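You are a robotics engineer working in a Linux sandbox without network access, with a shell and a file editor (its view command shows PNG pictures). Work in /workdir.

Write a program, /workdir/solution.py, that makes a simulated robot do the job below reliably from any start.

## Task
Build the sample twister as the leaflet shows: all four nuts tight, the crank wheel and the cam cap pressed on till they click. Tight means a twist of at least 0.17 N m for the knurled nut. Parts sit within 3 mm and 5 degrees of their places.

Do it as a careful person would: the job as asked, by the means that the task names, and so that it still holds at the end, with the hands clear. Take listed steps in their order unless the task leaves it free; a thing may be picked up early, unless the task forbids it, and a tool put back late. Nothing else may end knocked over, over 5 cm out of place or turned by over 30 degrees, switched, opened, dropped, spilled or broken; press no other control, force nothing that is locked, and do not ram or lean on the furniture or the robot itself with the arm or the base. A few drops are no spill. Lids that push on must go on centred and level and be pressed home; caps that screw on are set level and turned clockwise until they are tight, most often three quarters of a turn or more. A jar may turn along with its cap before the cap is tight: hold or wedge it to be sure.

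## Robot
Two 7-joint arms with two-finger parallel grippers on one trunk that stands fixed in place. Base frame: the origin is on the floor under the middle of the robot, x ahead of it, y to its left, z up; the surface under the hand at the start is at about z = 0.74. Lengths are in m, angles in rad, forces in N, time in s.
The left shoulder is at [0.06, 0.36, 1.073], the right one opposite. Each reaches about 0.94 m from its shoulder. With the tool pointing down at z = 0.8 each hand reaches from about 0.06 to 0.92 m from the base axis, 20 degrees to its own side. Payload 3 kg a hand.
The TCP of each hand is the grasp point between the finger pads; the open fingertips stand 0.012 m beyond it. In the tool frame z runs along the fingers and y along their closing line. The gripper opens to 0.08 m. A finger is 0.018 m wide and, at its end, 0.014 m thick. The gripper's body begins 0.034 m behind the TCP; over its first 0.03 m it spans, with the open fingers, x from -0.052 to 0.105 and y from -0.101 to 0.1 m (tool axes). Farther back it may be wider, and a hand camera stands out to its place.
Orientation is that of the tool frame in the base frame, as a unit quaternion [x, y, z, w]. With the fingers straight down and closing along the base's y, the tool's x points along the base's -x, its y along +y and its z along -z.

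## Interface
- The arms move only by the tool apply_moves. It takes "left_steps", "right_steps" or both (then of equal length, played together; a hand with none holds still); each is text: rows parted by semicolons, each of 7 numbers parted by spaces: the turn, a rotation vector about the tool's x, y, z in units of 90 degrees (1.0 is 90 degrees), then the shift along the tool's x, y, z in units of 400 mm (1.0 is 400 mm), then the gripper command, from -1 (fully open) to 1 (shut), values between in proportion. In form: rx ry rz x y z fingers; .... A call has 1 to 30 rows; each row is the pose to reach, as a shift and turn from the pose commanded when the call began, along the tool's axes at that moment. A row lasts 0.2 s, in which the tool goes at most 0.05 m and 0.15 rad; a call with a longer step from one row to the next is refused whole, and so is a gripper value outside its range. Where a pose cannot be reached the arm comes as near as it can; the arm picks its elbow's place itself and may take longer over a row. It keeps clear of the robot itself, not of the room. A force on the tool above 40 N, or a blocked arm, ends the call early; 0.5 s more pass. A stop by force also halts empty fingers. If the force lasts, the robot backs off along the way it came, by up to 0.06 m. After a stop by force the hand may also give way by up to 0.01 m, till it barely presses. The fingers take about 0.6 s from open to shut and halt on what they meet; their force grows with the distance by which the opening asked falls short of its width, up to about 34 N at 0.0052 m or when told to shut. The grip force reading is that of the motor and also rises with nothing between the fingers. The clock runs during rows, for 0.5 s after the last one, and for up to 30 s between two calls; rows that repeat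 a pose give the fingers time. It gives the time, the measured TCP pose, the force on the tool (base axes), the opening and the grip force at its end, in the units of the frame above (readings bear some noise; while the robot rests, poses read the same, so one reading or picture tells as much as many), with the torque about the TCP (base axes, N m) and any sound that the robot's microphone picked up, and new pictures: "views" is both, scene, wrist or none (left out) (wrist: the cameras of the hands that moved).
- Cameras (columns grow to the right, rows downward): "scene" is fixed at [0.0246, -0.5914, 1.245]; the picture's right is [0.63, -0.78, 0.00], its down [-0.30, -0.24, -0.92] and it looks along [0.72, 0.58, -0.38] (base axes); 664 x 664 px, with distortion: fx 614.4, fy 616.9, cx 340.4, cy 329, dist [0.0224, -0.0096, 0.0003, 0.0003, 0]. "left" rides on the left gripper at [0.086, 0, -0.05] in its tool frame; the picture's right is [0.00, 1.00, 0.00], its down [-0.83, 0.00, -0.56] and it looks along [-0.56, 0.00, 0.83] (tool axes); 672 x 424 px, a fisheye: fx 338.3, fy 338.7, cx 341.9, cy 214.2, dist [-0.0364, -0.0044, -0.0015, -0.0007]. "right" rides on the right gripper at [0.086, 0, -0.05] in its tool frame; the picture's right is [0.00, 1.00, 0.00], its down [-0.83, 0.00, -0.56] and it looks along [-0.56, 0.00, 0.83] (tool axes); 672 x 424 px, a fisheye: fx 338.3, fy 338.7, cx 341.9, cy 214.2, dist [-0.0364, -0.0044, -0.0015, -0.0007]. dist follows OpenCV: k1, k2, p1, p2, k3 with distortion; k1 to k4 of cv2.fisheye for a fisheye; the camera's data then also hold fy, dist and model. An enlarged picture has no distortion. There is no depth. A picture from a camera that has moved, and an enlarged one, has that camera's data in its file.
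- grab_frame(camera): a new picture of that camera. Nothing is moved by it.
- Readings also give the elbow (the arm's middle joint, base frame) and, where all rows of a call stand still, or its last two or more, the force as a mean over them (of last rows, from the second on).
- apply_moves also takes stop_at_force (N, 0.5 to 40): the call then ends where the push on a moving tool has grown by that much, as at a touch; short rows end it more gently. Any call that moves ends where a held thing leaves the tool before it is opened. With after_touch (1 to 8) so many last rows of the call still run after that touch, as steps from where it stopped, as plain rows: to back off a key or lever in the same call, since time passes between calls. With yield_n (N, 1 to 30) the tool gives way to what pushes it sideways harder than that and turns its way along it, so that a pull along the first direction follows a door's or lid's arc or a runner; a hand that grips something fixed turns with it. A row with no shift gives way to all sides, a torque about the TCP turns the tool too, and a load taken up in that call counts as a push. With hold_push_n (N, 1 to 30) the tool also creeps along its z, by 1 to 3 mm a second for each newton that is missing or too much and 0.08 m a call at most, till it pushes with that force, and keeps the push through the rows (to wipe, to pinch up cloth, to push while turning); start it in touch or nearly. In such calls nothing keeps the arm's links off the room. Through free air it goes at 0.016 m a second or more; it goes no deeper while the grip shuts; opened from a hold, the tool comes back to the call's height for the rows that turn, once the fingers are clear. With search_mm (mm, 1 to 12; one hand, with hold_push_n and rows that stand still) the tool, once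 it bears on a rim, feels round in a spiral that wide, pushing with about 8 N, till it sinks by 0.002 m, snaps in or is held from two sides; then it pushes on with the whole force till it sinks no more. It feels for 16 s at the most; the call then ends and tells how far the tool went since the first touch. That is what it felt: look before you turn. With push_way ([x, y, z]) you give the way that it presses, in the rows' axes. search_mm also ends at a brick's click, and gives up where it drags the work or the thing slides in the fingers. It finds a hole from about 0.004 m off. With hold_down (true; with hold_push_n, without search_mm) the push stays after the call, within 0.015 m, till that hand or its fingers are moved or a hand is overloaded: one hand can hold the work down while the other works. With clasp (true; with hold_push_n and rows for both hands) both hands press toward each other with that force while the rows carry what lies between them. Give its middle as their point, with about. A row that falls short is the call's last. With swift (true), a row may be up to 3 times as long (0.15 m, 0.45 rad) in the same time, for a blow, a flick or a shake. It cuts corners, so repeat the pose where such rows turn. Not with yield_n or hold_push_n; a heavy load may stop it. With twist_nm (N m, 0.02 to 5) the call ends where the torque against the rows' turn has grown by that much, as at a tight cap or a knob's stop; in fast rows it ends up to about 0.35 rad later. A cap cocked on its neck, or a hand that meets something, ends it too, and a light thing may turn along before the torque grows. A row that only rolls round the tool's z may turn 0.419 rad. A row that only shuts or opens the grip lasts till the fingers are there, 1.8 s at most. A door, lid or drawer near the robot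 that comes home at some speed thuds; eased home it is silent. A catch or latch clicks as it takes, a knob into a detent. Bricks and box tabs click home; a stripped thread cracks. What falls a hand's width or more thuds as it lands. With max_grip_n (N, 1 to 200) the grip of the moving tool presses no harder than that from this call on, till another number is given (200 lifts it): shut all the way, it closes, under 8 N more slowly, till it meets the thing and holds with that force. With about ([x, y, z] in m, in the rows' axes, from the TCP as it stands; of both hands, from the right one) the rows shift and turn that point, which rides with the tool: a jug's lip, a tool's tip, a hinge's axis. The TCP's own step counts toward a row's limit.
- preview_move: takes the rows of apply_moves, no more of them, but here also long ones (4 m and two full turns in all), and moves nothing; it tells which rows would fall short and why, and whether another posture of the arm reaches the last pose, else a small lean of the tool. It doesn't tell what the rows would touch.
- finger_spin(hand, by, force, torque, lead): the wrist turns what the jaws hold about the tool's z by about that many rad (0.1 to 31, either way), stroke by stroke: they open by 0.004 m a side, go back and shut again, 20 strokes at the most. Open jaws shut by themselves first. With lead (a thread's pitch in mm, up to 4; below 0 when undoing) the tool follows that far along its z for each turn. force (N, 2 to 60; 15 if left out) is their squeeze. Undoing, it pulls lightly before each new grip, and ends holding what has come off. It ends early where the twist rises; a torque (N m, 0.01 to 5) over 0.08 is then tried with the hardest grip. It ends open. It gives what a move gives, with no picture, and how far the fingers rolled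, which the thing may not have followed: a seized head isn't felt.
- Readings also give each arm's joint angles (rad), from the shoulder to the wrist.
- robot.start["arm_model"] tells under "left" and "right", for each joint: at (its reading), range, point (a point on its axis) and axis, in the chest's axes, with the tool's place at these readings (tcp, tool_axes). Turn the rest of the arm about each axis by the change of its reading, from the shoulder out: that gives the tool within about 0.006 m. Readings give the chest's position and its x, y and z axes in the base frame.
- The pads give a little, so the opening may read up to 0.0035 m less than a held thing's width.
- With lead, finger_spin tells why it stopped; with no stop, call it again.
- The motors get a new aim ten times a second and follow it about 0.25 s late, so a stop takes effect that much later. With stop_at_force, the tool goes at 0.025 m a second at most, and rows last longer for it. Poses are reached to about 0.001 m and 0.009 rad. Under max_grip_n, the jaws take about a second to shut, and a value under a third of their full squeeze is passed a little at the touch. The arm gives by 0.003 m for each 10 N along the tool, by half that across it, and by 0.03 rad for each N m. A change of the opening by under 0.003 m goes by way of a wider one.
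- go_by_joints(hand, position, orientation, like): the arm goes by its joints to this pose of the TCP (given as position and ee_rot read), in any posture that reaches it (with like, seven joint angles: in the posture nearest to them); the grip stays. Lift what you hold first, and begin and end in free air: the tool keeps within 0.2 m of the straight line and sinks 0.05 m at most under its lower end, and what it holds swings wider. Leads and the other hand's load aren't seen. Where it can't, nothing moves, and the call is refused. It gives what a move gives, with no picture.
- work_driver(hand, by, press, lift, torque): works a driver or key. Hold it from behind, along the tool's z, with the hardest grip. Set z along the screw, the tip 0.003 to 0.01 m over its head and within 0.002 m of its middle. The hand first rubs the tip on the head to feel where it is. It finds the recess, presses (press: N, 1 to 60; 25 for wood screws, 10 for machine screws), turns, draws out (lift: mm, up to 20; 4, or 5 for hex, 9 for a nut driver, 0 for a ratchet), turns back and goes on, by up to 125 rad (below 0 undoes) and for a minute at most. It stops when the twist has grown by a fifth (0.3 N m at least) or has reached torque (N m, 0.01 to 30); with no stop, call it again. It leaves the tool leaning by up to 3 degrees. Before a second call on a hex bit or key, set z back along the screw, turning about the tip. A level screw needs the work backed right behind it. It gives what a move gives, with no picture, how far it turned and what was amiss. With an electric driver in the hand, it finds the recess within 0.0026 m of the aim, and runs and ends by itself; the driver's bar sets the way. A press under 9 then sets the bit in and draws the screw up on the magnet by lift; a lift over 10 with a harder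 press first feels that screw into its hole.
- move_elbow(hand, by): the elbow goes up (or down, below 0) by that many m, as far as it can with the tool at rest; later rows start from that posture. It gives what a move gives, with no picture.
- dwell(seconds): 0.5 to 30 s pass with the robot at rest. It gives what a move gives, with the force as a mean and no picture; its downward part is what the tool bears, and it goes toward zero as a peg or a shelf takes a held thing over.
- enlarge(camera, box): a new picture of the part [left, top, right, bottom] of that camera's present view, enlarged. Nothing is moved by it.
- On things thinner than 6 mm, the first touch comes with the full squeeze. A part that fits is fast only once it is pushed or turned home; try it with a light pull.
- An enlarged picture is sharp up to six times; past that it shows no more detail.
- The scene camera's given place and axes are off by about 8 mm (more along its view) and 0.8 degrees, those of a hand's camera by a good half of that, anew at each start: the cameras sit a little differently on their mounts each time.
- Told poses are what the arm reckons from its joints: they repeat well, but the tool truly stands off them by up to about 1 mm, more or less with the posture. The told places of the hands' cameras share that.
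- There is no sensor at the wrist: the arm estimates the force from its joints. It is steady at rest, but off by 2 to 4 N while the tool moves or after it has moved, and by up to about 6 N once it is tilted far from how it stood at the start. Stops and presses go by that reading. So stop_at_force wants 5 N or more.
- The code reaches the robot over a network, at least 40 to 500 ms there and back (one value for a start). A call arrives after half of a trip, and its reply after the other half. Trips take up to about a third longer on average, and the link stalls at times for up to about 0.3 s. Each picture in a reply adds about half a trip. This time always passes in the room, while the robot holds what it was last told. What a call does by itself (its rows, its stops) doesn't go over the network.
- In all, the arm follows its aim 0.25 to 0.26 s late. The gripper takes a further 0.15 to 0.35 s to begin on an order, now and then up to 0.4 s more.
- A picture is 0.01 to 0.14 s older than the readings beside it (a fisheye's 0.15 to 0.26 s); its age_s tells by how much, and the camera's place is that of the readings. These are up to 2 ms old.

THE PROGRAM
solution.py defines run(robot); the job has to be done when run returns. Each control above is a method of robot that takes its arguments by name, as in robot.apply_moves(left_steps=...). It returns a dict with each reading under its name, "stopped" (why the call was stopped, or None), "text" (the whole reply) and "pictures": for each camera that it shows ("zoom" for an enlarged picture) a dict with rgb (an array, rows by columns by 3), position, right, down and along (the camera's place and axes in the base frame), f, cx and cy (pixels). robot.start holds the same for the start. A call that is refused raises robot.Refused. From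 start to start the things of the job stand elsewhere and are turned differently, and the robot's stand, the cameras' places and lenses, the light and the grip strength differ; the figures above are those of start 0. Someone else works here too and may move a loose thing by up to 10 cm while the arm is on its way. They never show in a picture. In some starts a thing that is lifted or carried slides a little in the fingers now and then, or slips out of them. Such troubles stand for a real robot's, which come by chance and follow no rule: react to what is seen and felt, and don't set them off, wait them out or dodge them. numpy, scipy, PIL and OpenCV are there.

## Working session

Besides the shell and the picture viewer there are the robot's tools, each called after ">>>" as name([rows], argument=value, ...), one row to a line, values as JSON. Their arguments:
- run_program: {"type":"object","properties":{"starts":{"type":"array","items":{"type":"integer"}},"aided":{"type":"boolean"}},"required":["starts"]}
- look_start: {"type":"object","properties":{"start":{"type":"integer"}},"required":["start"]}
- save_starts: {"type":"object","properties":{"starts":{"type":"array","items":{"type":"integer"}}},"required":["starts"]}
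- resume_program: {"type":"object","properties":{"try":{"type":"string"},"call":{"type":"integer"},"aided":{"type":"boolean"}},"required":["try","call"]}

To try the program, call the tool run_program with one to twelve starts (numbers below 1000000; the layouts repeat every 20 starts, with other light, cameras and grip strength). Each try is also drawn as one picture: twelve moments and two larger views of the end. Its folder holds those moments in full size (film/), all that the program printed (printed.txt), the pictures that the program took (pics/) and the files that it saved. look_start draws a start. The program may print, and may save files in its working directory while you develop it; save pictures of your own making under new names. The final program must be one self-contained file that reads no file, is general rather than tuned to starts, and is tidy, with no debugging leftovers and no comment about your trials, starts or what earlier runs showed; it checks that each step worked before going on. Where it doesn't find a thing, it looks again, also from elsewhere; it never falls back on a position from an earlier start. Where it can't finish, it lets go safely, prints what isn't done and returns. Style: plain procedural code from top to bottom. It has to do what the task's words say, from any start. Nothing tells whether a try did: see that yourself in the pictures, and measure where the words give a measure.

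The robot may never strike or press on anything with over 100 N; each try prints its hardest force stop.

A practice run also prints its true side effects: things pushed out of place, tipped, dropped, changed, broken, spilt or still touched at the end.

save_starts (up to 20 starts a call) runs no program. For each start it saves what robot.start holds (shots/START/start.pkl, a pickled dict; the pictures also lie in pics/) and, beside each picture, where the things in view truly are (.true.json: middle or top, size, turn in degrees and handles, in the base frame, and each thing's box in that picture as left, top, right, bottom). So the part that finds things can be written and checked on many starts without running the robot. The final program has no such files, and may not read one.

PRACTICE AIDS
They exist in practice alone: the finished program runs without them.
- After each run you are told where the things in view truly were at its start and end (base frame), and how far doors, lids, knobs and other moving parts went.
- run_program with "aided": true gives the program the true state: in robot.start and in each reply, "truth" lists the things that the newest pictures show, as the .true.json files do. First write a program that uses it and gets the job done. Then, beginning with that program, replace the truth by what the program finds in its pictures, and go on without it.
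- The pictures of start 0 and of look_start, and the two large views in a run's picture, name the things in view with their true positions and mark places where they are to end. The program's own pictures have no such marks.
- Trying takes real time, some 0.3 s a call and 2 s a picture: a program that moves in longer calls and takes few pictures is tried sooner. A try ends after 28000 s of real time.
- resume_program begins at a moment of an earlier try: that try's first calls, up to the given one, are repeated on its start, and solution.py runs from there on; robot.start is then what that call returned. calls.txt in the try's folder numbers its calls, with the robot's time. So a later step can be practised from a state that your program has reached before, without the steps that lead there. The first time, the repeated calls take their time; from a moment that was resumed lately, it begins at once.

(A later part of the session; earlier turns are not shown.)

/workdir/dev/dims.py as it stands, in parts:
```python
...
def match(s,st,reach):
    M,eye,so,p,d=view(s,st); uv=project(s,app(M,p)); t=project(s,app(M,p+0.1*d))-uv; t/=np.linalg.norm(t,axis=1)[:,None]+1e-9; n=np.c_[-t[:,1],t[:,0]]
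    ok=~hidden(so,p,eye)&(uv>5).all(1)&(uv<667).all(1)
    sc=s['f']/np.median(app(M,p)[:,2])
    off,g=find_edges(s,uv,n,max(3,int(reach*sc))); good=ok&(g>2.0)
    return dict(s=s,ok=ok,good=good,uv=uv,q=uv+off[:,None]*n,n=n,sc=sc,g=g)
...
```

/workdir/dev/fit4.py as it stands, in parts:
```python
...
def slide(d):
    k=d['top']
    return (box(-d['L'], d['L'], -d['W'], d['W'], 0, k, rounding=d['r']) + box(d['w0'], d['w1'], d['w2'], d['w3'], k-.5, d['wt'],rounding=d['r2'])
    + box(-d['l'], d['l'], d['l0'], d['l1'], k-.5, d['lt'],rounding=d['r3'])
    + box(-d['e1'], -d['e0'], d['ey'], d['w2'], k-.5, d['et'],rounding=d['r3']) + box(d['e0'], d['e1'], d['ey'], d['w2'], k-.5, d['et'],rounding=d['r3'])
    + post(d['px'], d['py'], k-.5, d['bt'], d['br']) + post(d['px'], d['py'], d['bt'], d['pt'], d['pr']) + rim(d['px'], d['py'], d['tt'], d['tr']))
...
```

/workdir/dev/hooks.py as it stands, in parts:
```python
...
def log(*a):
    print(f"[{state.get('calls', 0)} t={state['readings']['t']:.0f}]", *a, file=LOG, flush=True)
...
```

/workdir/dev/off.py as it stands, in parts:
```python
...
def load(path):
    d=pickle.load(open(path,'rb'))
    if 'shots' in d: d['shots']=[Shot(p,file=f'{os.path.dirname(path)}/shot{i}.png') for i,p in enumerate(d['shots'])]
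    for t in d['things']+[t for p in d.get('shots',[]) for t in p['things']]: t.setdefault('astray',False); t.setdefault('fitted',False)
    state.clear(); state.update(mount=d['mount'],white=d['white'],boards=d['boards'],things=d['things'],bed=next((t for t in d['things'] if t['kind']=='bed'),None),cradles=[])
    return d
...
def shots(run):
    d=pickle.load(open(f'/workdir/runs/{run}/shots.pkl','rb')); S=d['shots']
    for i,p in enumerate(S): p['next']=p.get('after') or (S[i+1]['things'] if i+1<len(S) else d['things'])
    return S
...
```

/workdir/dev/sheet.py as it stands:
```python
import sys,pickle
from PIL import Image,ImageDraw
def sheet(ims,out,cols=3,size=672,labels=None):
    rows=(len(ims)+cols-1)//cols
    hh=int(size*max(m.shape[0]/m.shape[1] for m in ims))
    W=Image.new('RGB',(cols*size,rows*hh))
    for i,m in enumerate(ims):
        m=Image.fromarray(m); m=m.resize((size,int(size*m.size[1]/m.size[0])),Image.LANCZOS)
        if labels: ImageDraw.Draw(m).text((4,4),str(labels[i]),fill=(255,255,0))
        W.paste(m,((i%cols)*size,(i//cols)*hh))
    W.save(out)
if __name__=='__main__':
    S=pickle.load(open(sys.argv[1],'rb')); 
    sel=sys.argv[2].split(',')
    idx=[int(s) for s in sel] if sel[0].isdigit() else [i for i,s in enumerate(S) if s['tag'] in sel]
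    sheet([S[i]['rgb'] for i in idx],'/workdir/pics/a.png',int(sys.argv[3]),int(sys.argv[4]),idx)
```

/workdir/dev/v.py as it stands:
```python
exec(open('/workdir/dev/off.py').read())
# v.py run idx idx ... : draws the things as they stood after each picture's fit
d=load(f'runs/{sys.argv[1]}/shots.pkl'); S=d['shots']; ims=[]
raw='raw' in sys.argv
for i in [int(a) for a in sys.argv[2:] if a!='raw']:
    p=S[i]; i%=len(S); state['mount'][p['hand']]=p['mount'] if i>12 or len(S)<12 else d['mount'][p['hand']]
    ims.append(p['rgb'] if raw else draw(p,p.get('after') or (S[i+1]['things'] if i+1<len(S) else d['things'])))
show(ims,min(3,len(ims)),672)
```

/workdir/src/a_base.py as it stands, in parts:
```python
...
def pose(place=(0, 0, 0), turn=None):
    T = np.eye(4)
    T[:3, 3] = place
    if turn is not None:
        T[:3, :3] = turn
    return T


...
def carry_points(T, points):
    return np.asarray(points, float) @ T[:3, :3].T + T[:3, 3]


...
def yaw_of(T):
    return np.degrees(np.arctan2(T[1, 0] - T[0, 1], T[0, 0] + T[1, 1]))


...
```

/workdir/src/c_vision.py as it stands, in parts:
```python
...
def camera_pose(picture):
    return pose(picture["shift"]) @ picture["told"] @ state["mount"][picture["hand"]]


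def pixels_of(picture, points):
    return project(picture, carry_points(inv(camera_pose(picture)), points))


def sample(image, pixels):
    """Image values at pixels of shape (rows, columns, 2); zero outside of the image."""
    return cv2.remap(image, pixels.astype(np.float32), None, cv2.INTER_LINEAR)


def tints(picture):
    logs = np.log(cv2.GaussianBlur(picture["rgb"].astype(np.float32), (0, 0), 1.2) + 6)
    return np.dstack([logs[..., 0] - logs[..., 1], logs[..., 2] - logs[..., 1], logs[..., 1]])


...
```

View /workdir/pics/a.png

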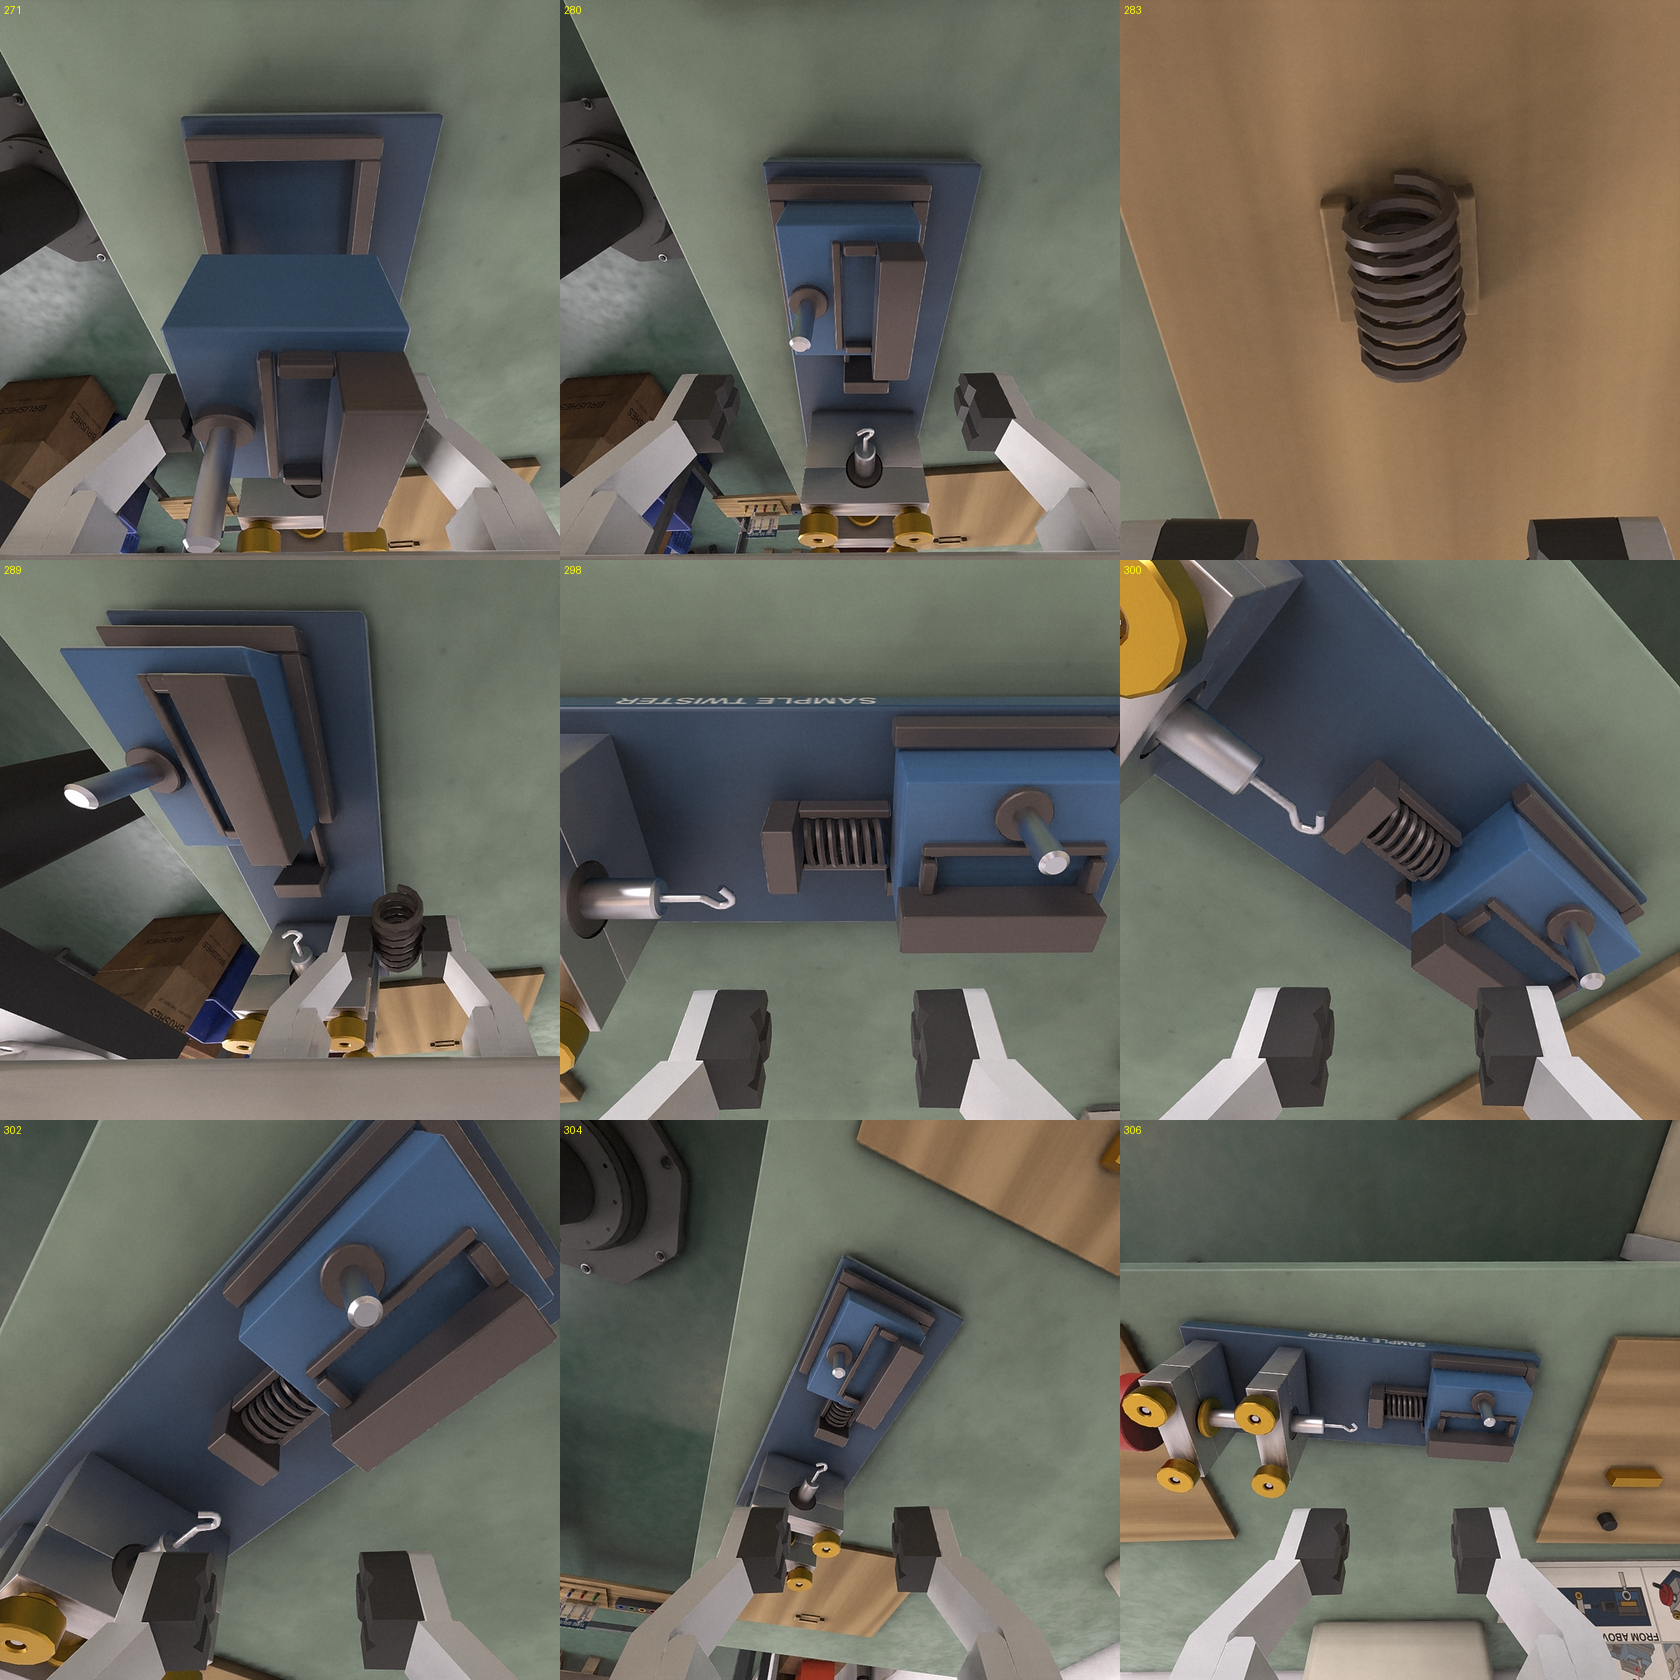

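View /workdir/pics/b.png

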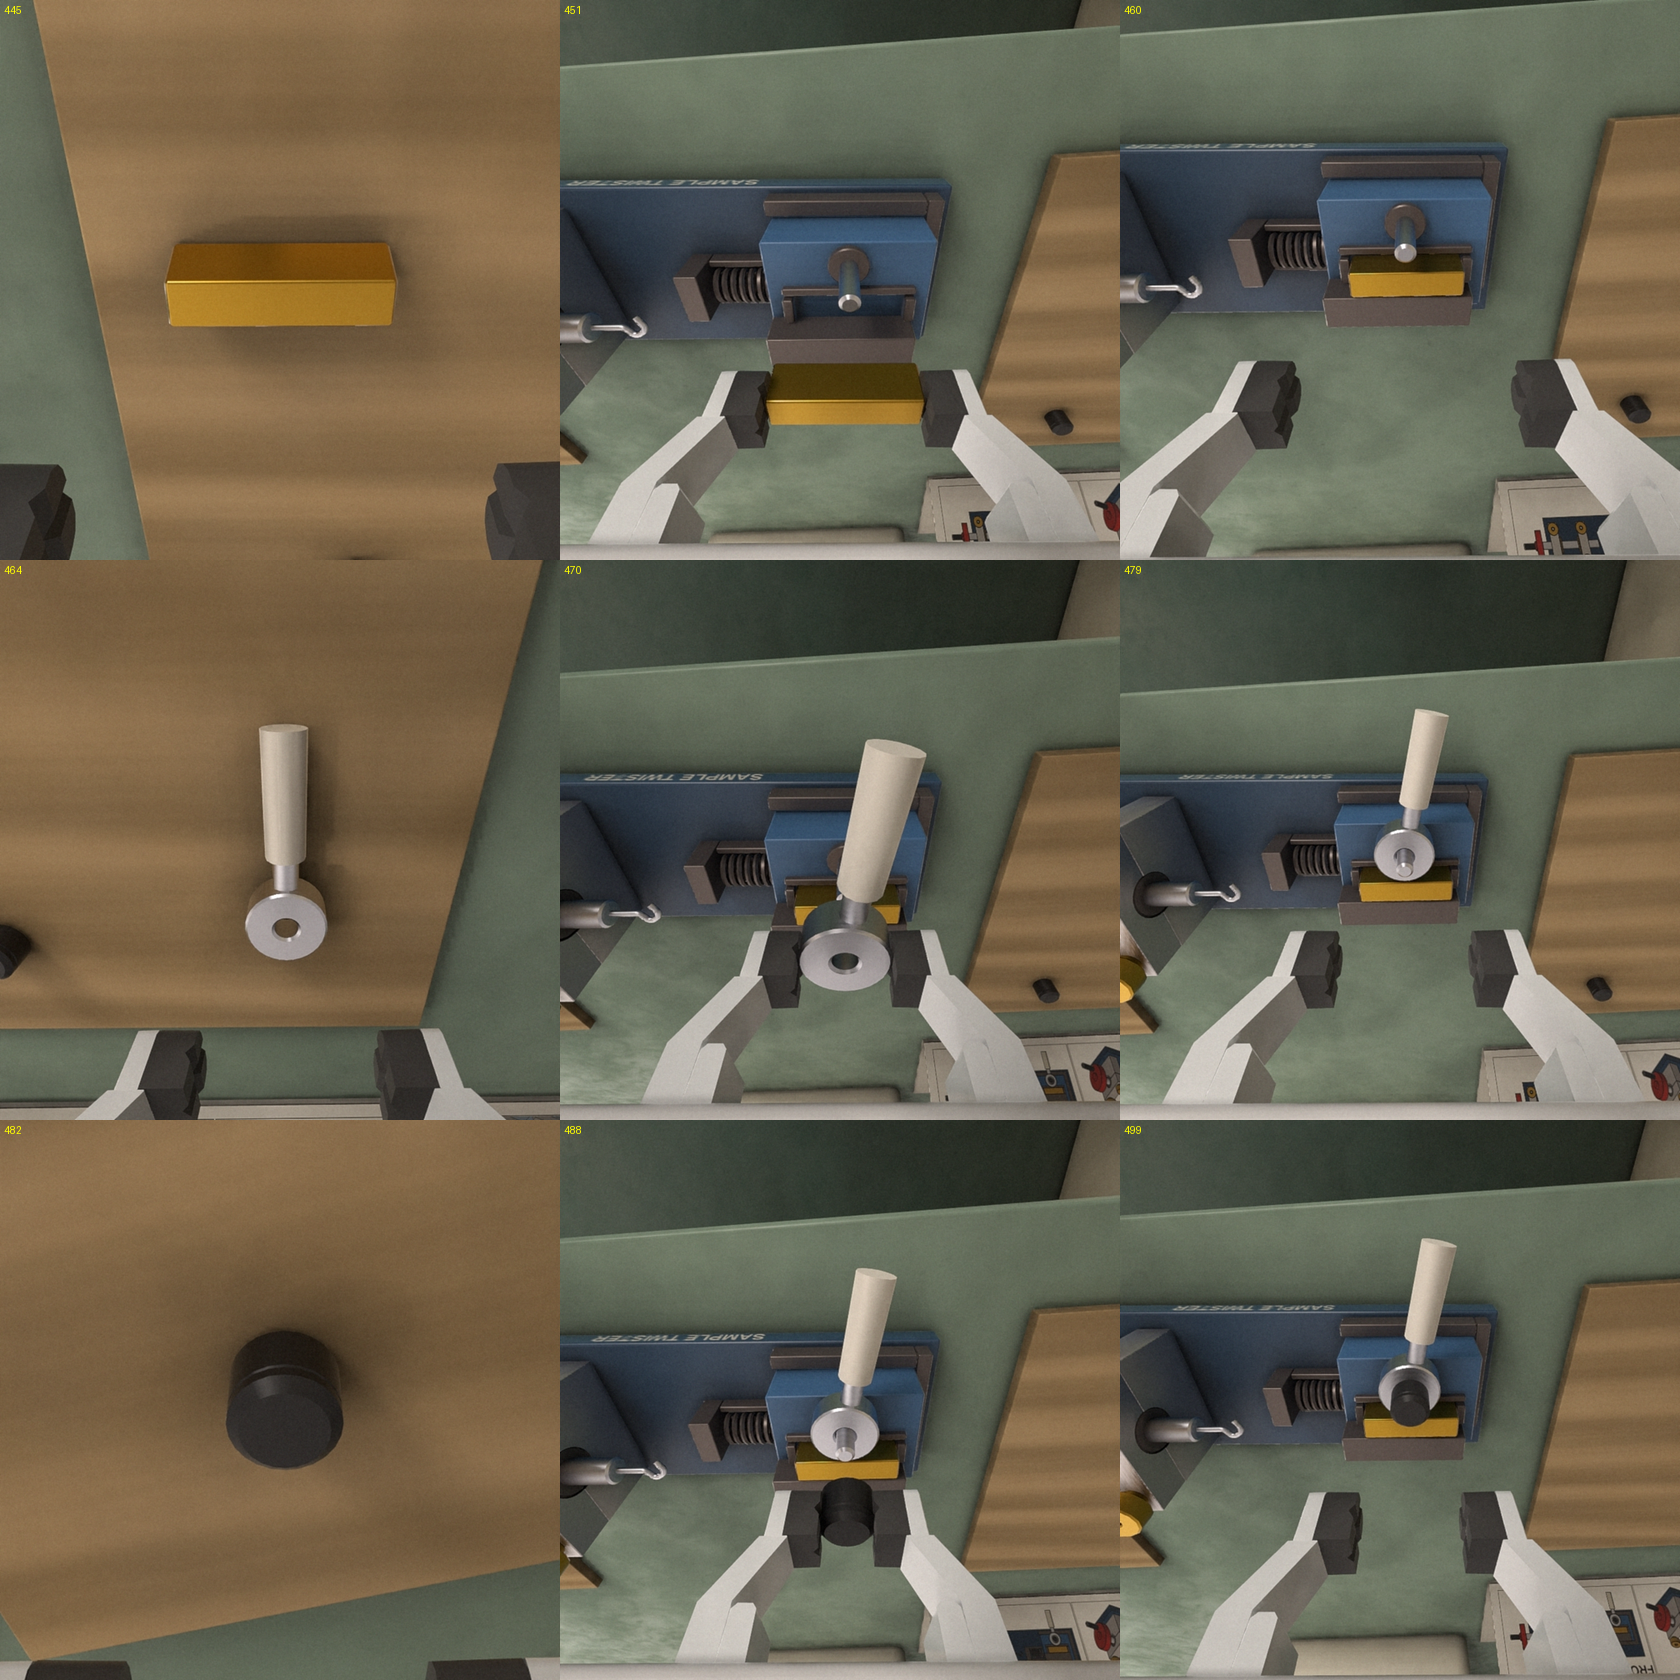

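```bash
cd /workdir
cat > dev/marg.py <<'E'
import glob,re,sys,collections,numpy as np
S=collections.defaultdict(list)
for f in sorted(sum([glob.glob(f'/workdir/runs/{p}_*/log.txt') for p in sys.argv[1:]],[])):
    run=f.split('/')[-2].replace('_start','/')
    for l in open(f):
        m=re.match(r'\[(\d+) t=\d+\] (sight|check|close) (.*)',l)
        if not m: continue
        ps=re.findall(r'(\w+)\([^|]*\|([\d.]+)\)',m[3])
        S[m[2],ps[0][0],'part'].append((float(ps[0][1]),run+':'+m[1]))
        if len(ps)>1: S[m[2],ps[0][0],ps[1][0]].append((float(ps[1][1]),run+':'+m[1]))
for k in sorted(S):
    v=sorted(S[k]); a=np.array([x[0] for x in v])
    if a[0]<0.6: print(*k,len(a),'med %.2f p10 %.2f'%(np.median(a),np.percentile(a,10)),' '.join(f'{s:.2f}@{r[1:]}' for s,r in v[:4]))
E
python3 dev/marg.py 022 023 025
```

```text
check jaw part 15 med 0.63 p10 0.51 0.48@23/116:323 0.48@23/119:318 0.56@23/121:325 0.58@22/102:313
check lever slide 15 med 0.73 p10 0.63 0.58@22/102:331 0.62@23/127:387 0.65@22/100:330 0.65@23/116:341
check nut part 71 med 0.73 p10 0.67 0.58@25/140:237 0.60@22/102:189 0.61@23/127:220 0.63@23/116:201
check spring part 15 med 0.38 p10 0.25 0.23@23/118:352 0.25@22/102:295 0.26@23/127:351 0.28@22/108:410
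check wheel bed 17 med 0.69 p10 0.56 0.36@25/140:301 0.49@25/130:294 0.60@23/124:251 0.61@23/118:270
close shaft part 18 med 0.62 p10 0.60 0.57@22/107:105 0.59@23/124:93 0.60@22/100:93 0.61@22/108:94
close spring part 17 med 0.49 p10 0.45 0.33@23/121:292 0.45@22/109:293 0.45@23/119:285 0.46@22/115:287
sight cap slide 15 med 0.74 p10 0.72 0.54@22/102:340 0.71@22/109:354 0.73@23/119:345 0.73@23/127:396
sight nut bed 84 med 0.75 p10 0.67 0.57@23/121:236 0.63@23/121:192 0.64@22/108:252 0.64@23/117:177
sight slide bed 18 med 0.80 p10 0.59 0.25@25/140:332 0.39@25/130:304 0.67@23/127:295 0.69@22/115:275
sight spring part 16 med 0.41 p10 0.34 0.33@22/110:306 0.33@23/123:382 0.35@22/108:401 0.38@22/114:318
sight wheel bed 18 med 0.73 p10 0.63 0.51@25/140:291 0.57@25/130:284 0.65@23/121:258 0.67@22/114:279
```

```bash
cd /workdir && cat > dev/bedhist.py <<'E'
exec(open('/workdir/dev/off.py').read())
for run in sys.argv[1:]:
    d=pickle.load(open(f'runs/{run}/shots.pkl','rb')); last=None; print(run)
    for i,p in enumerate(d['shots']):
        b=[t for t in p['things'] if t['kind']=='bed']
        if b and (last is None or abs(b[0]['pose']-last).max()>1e-6):
            last=b[0]['pose']; print('  ',i,p['hand'][0],np.round(last[:3,3],1),round(yaw_of(last),1),'tilt',np.round(np.degrees(last[2,:2]),2))
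E
python3 dev/bedhist.py 025_start140 025_start130; grep -o "TRUTH.*bed([^;]*" runs/025_start140/log.txt | sed 's/.*bed/bed/'; python3 dev/v.py 025_start140 57 58 59
```

```text
025_start140
   12 l [840.  40. 740.] -90.0 tilt [-0.  0.]
   13 l [714.1  54.4 741.2] -63.8 tilt [0.06 0.22]
   14 r [661.8  35.8 741.4] -100.7 tilt [0.04 0.37]
   15 r [647.4  40.1 741. ] -93.1 tilt [-0.08  0.32]
   24 r [647.1  40.6 740.5] -93.3 tilt [-0.18  0.05]
   34 r [647.1  39.9 741. ] -93.3 tilt [-0.01 -0.06]
   35 r [647.   39.9 741.2] -93.3 tilt [ 0.04 -0.08]
   38 r [647.5  39.5 740.8] -93.2 tilt [ 0.1  -0.03]
   41 r [646.9  40.4 740.9] -93.2 tilt [-0.12 -0.1 ]
   44 r [647.4  40.  741.3] -93.3 tilt [ 0.05 -0.09]
   47 r [647.2  40.5 740.7] -93.2 tilt [-0.13 -0.15]
   50 r [647.  40. 741.] -93.2 tilt [-0.16  0.08]
   53 r [647.3  40.4 740.9] -93.2 tilt [-0.12  0.02]
   56 r [646.4  39.7 741.3] -93.6 tilt [0.03 0.03]
   59 r [642.5  40.1 740.9] -91.7 tilt [-0.02  0.04]
025_start130
   12 l [840.  40. 740.] -90.0 tilt [-0.  0.]
   13 l [733.8  47.7 740.9] -54.7 tilt [0.09 0.36]
   14 r [729.4  42.9 740.9] -66.7 tilt [0.17 0.15]
   15 r [684.8  28.1 741. ] -97.0 tilt [0.1  0.18]
   16 r [661.2  23.4 741.3] -97.2 tilt [0.03 0.1 ]
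   17 r [652.3  17.9 741.5] -95.9 tilt [-0.02  0.12]
   19 r [652.5  18.2 741.4] -95.9 tilt [-0.1  -0.06]
   22 r [652.7  18.  741.4] -95.9 tilt [ 0.04 -0.16]
   25 r [653.7  16.7 741.4] -96.1 tilt [0.02 0.  ]
   28 r [653.   18.2 741.6] -95.9 tilt [-0.12 -0.16]
   31 r [652.8  17.8 741.4] -95.9 tilt [ 0.07 -0.17]
   34 r [652.5  18.3 741.3] -95.9 tilt [-0.05 -0.25]
   37 r [652.4  17.7 742.1] -95.9 tilt [-0.15 -0.02]
   40 r [653.   18.8 741.2] -96.0 tilt [-0.2  -0.01]
   43 r [652.9  18.4 740.9] -96.4 tilt [-0.42  0.12]
   46 r [655.9  19.  741.3] -97.5 tilt [-0.38  0.11]
bed(716, 55, 788) y-62 t0
bed(647, 39, 788) y-93 t0
```

View /workdir/pics/a.png

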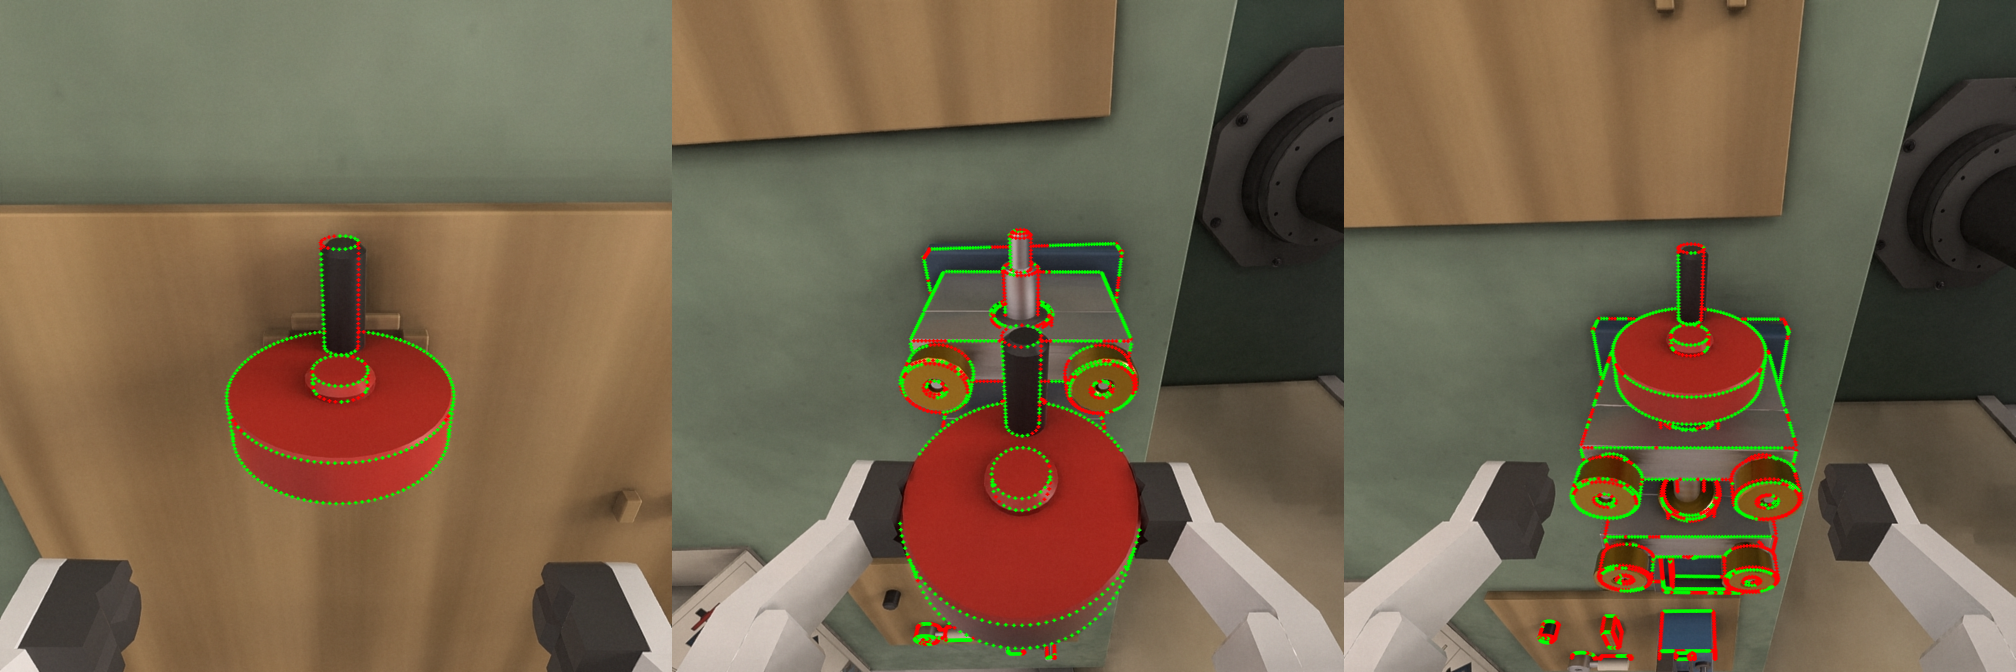

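```bash
cd /workdir && ls runs/*/shot20.png | wc -l; ls -d runs/0{19,20,21,22}_* | tr '\n' ' '; cat > dev/t11.py <<'E'
exec(open('/workdir/dev/off.py').read())
import re
def coil_contrast(picture, T):
    along = np.arange(-60, 60) * 4.6 / 20
    facing = carry_points(inv(T), camera_pose(picture)[:3, 3]) * (0, 1, 1)
    pixels = pixels_of(picture, carry_points(T, along[:, None] * X + 9.3 * facing / norm(facing)))
    halves = sample(tints(picture)[..., 2], pixels.reshape(2, -1, 2))
    return abs(np.fft.rfft(halves)[:, 3]).min() / 30
pos,neg=[],[]
for f in sorted(glob.glob('runs/02[0-5]_*/log.txt')):
    run=f.split('/')[1]
    if not os.path.exists(f'runs/{run}/shots.pkl') or not os.path.exists(f'runs/{run}/shot20.png'): continue
    d=load(f'runs/{run}/shots.pkl'); S=d['shots']; i=None; seen=False
    for l in open(f):
        m=re.search(r'picture (\d+)',l)
        if m: i=int(m[1]); continue
        m=re.search(r'\] (check|sight) (\w+)',l)
        if not m: continue
        p=S[i]; 
        if m[2] in('spring','jaw') and m[1]=='check' or m[2] in ('block','cover','shaft'):
            if 'after' not in p: continue
            bed=[t for t in p['after'] if t['kind']=='bed']
            T=bed[0]['pose']@pose((-35.8,0,25.8))
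            px=pixels_of(p,T[:3,3])
            if not ((px>30)&(px<640)).all(): continue
            v=coil_contrast(p,T); del p['rgb']
            (pos if m[2] in('spring','jaw') else neg).append((round(float(v),3),m[2],run,i))
pos.sort(); neg.sort()
for k in('spring','jaw'):
    q=[x for x in pos if x[1]==k]; print(k,len(q),q[:5],np.median([x[0] for x in q]))
print(len(neg),neg[-5:])
E
python3 dev/t11.py
```

```text
37
runs/019_start10 runs/019_start12 runs/019_start2 runs/019_start7 runs/020_start1 runs/020_start11 runs/020_start12 runs/020_start13 runs/020_start3 runs/020_start4 runs/020_start5 runs/020_start6 runs/021_start13 runs/021_start14 runs/021_start15 runs/021_start16 runs/021_start17 runs/021_start18 runs/022_start100 runs/022_start102 runs/022_start107 runs/022_start108 runs/022_start109 runs/022_start110 runs/022_start114 runs/022_start115 spring 28 [(0.23, 'spring', '021_start13', 152), (0.41, 'spring', '022_start100', 51), (0.418, 'spring', '021_start16', 191), (0.422, 'spring', '020_start1', 51), (0.425, 'spring', '021_start13', 150)] 0.46950000000000003
jaw 26 [(0.201, 'jaw', '021_start13', 172), (0.31, 'jaw', '022_start100', 54), (0.343, 'jaw', '020_start3', 59), (0.359, 'jaw', '021_start18', 244), (0.366, 'jaw', '023_start119', 53)] 0.4235
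207 [(0.051, 'shaft', '022_start115', 24), (0.051, 'shaft', '023_start123', 23), (0.052, 'shaft', '023_start119', 23), (0.053, 'shaft', '021_start15', 37), (0.055, 'shaft', '020_start6', 23)]
```

```bash
cd /workdir && grep "check spring" runs/021_start13/log.txt | cut -c1-160; python3 dev/v.py 021_start13 150 151 152 raw
```

```text
[591 t=1142] check spring(647.0,66.3,767.4,90.9|0.15) bed(645.2,27.1,741.3,-91.4|0.77) [ 3.4   0.56 -0.83  0.1  -0.52 -0.29]
[593 t=1146] check spring(648.0,62.9,767.2,89.9|0.19) bed(645.2,27.2,741.1,-91.4|0.73) [-0.2   1.56 -1.46  0.18 -0.12 -0.03]
[595 t=1151] check spring(648.0,63.5,767.5,89.6|0.00) bed(645.0,27.4,740.6,-91.5|0.79) [ 0.31  1.28 -2.15  0.1  -0.13 -0.06]
```

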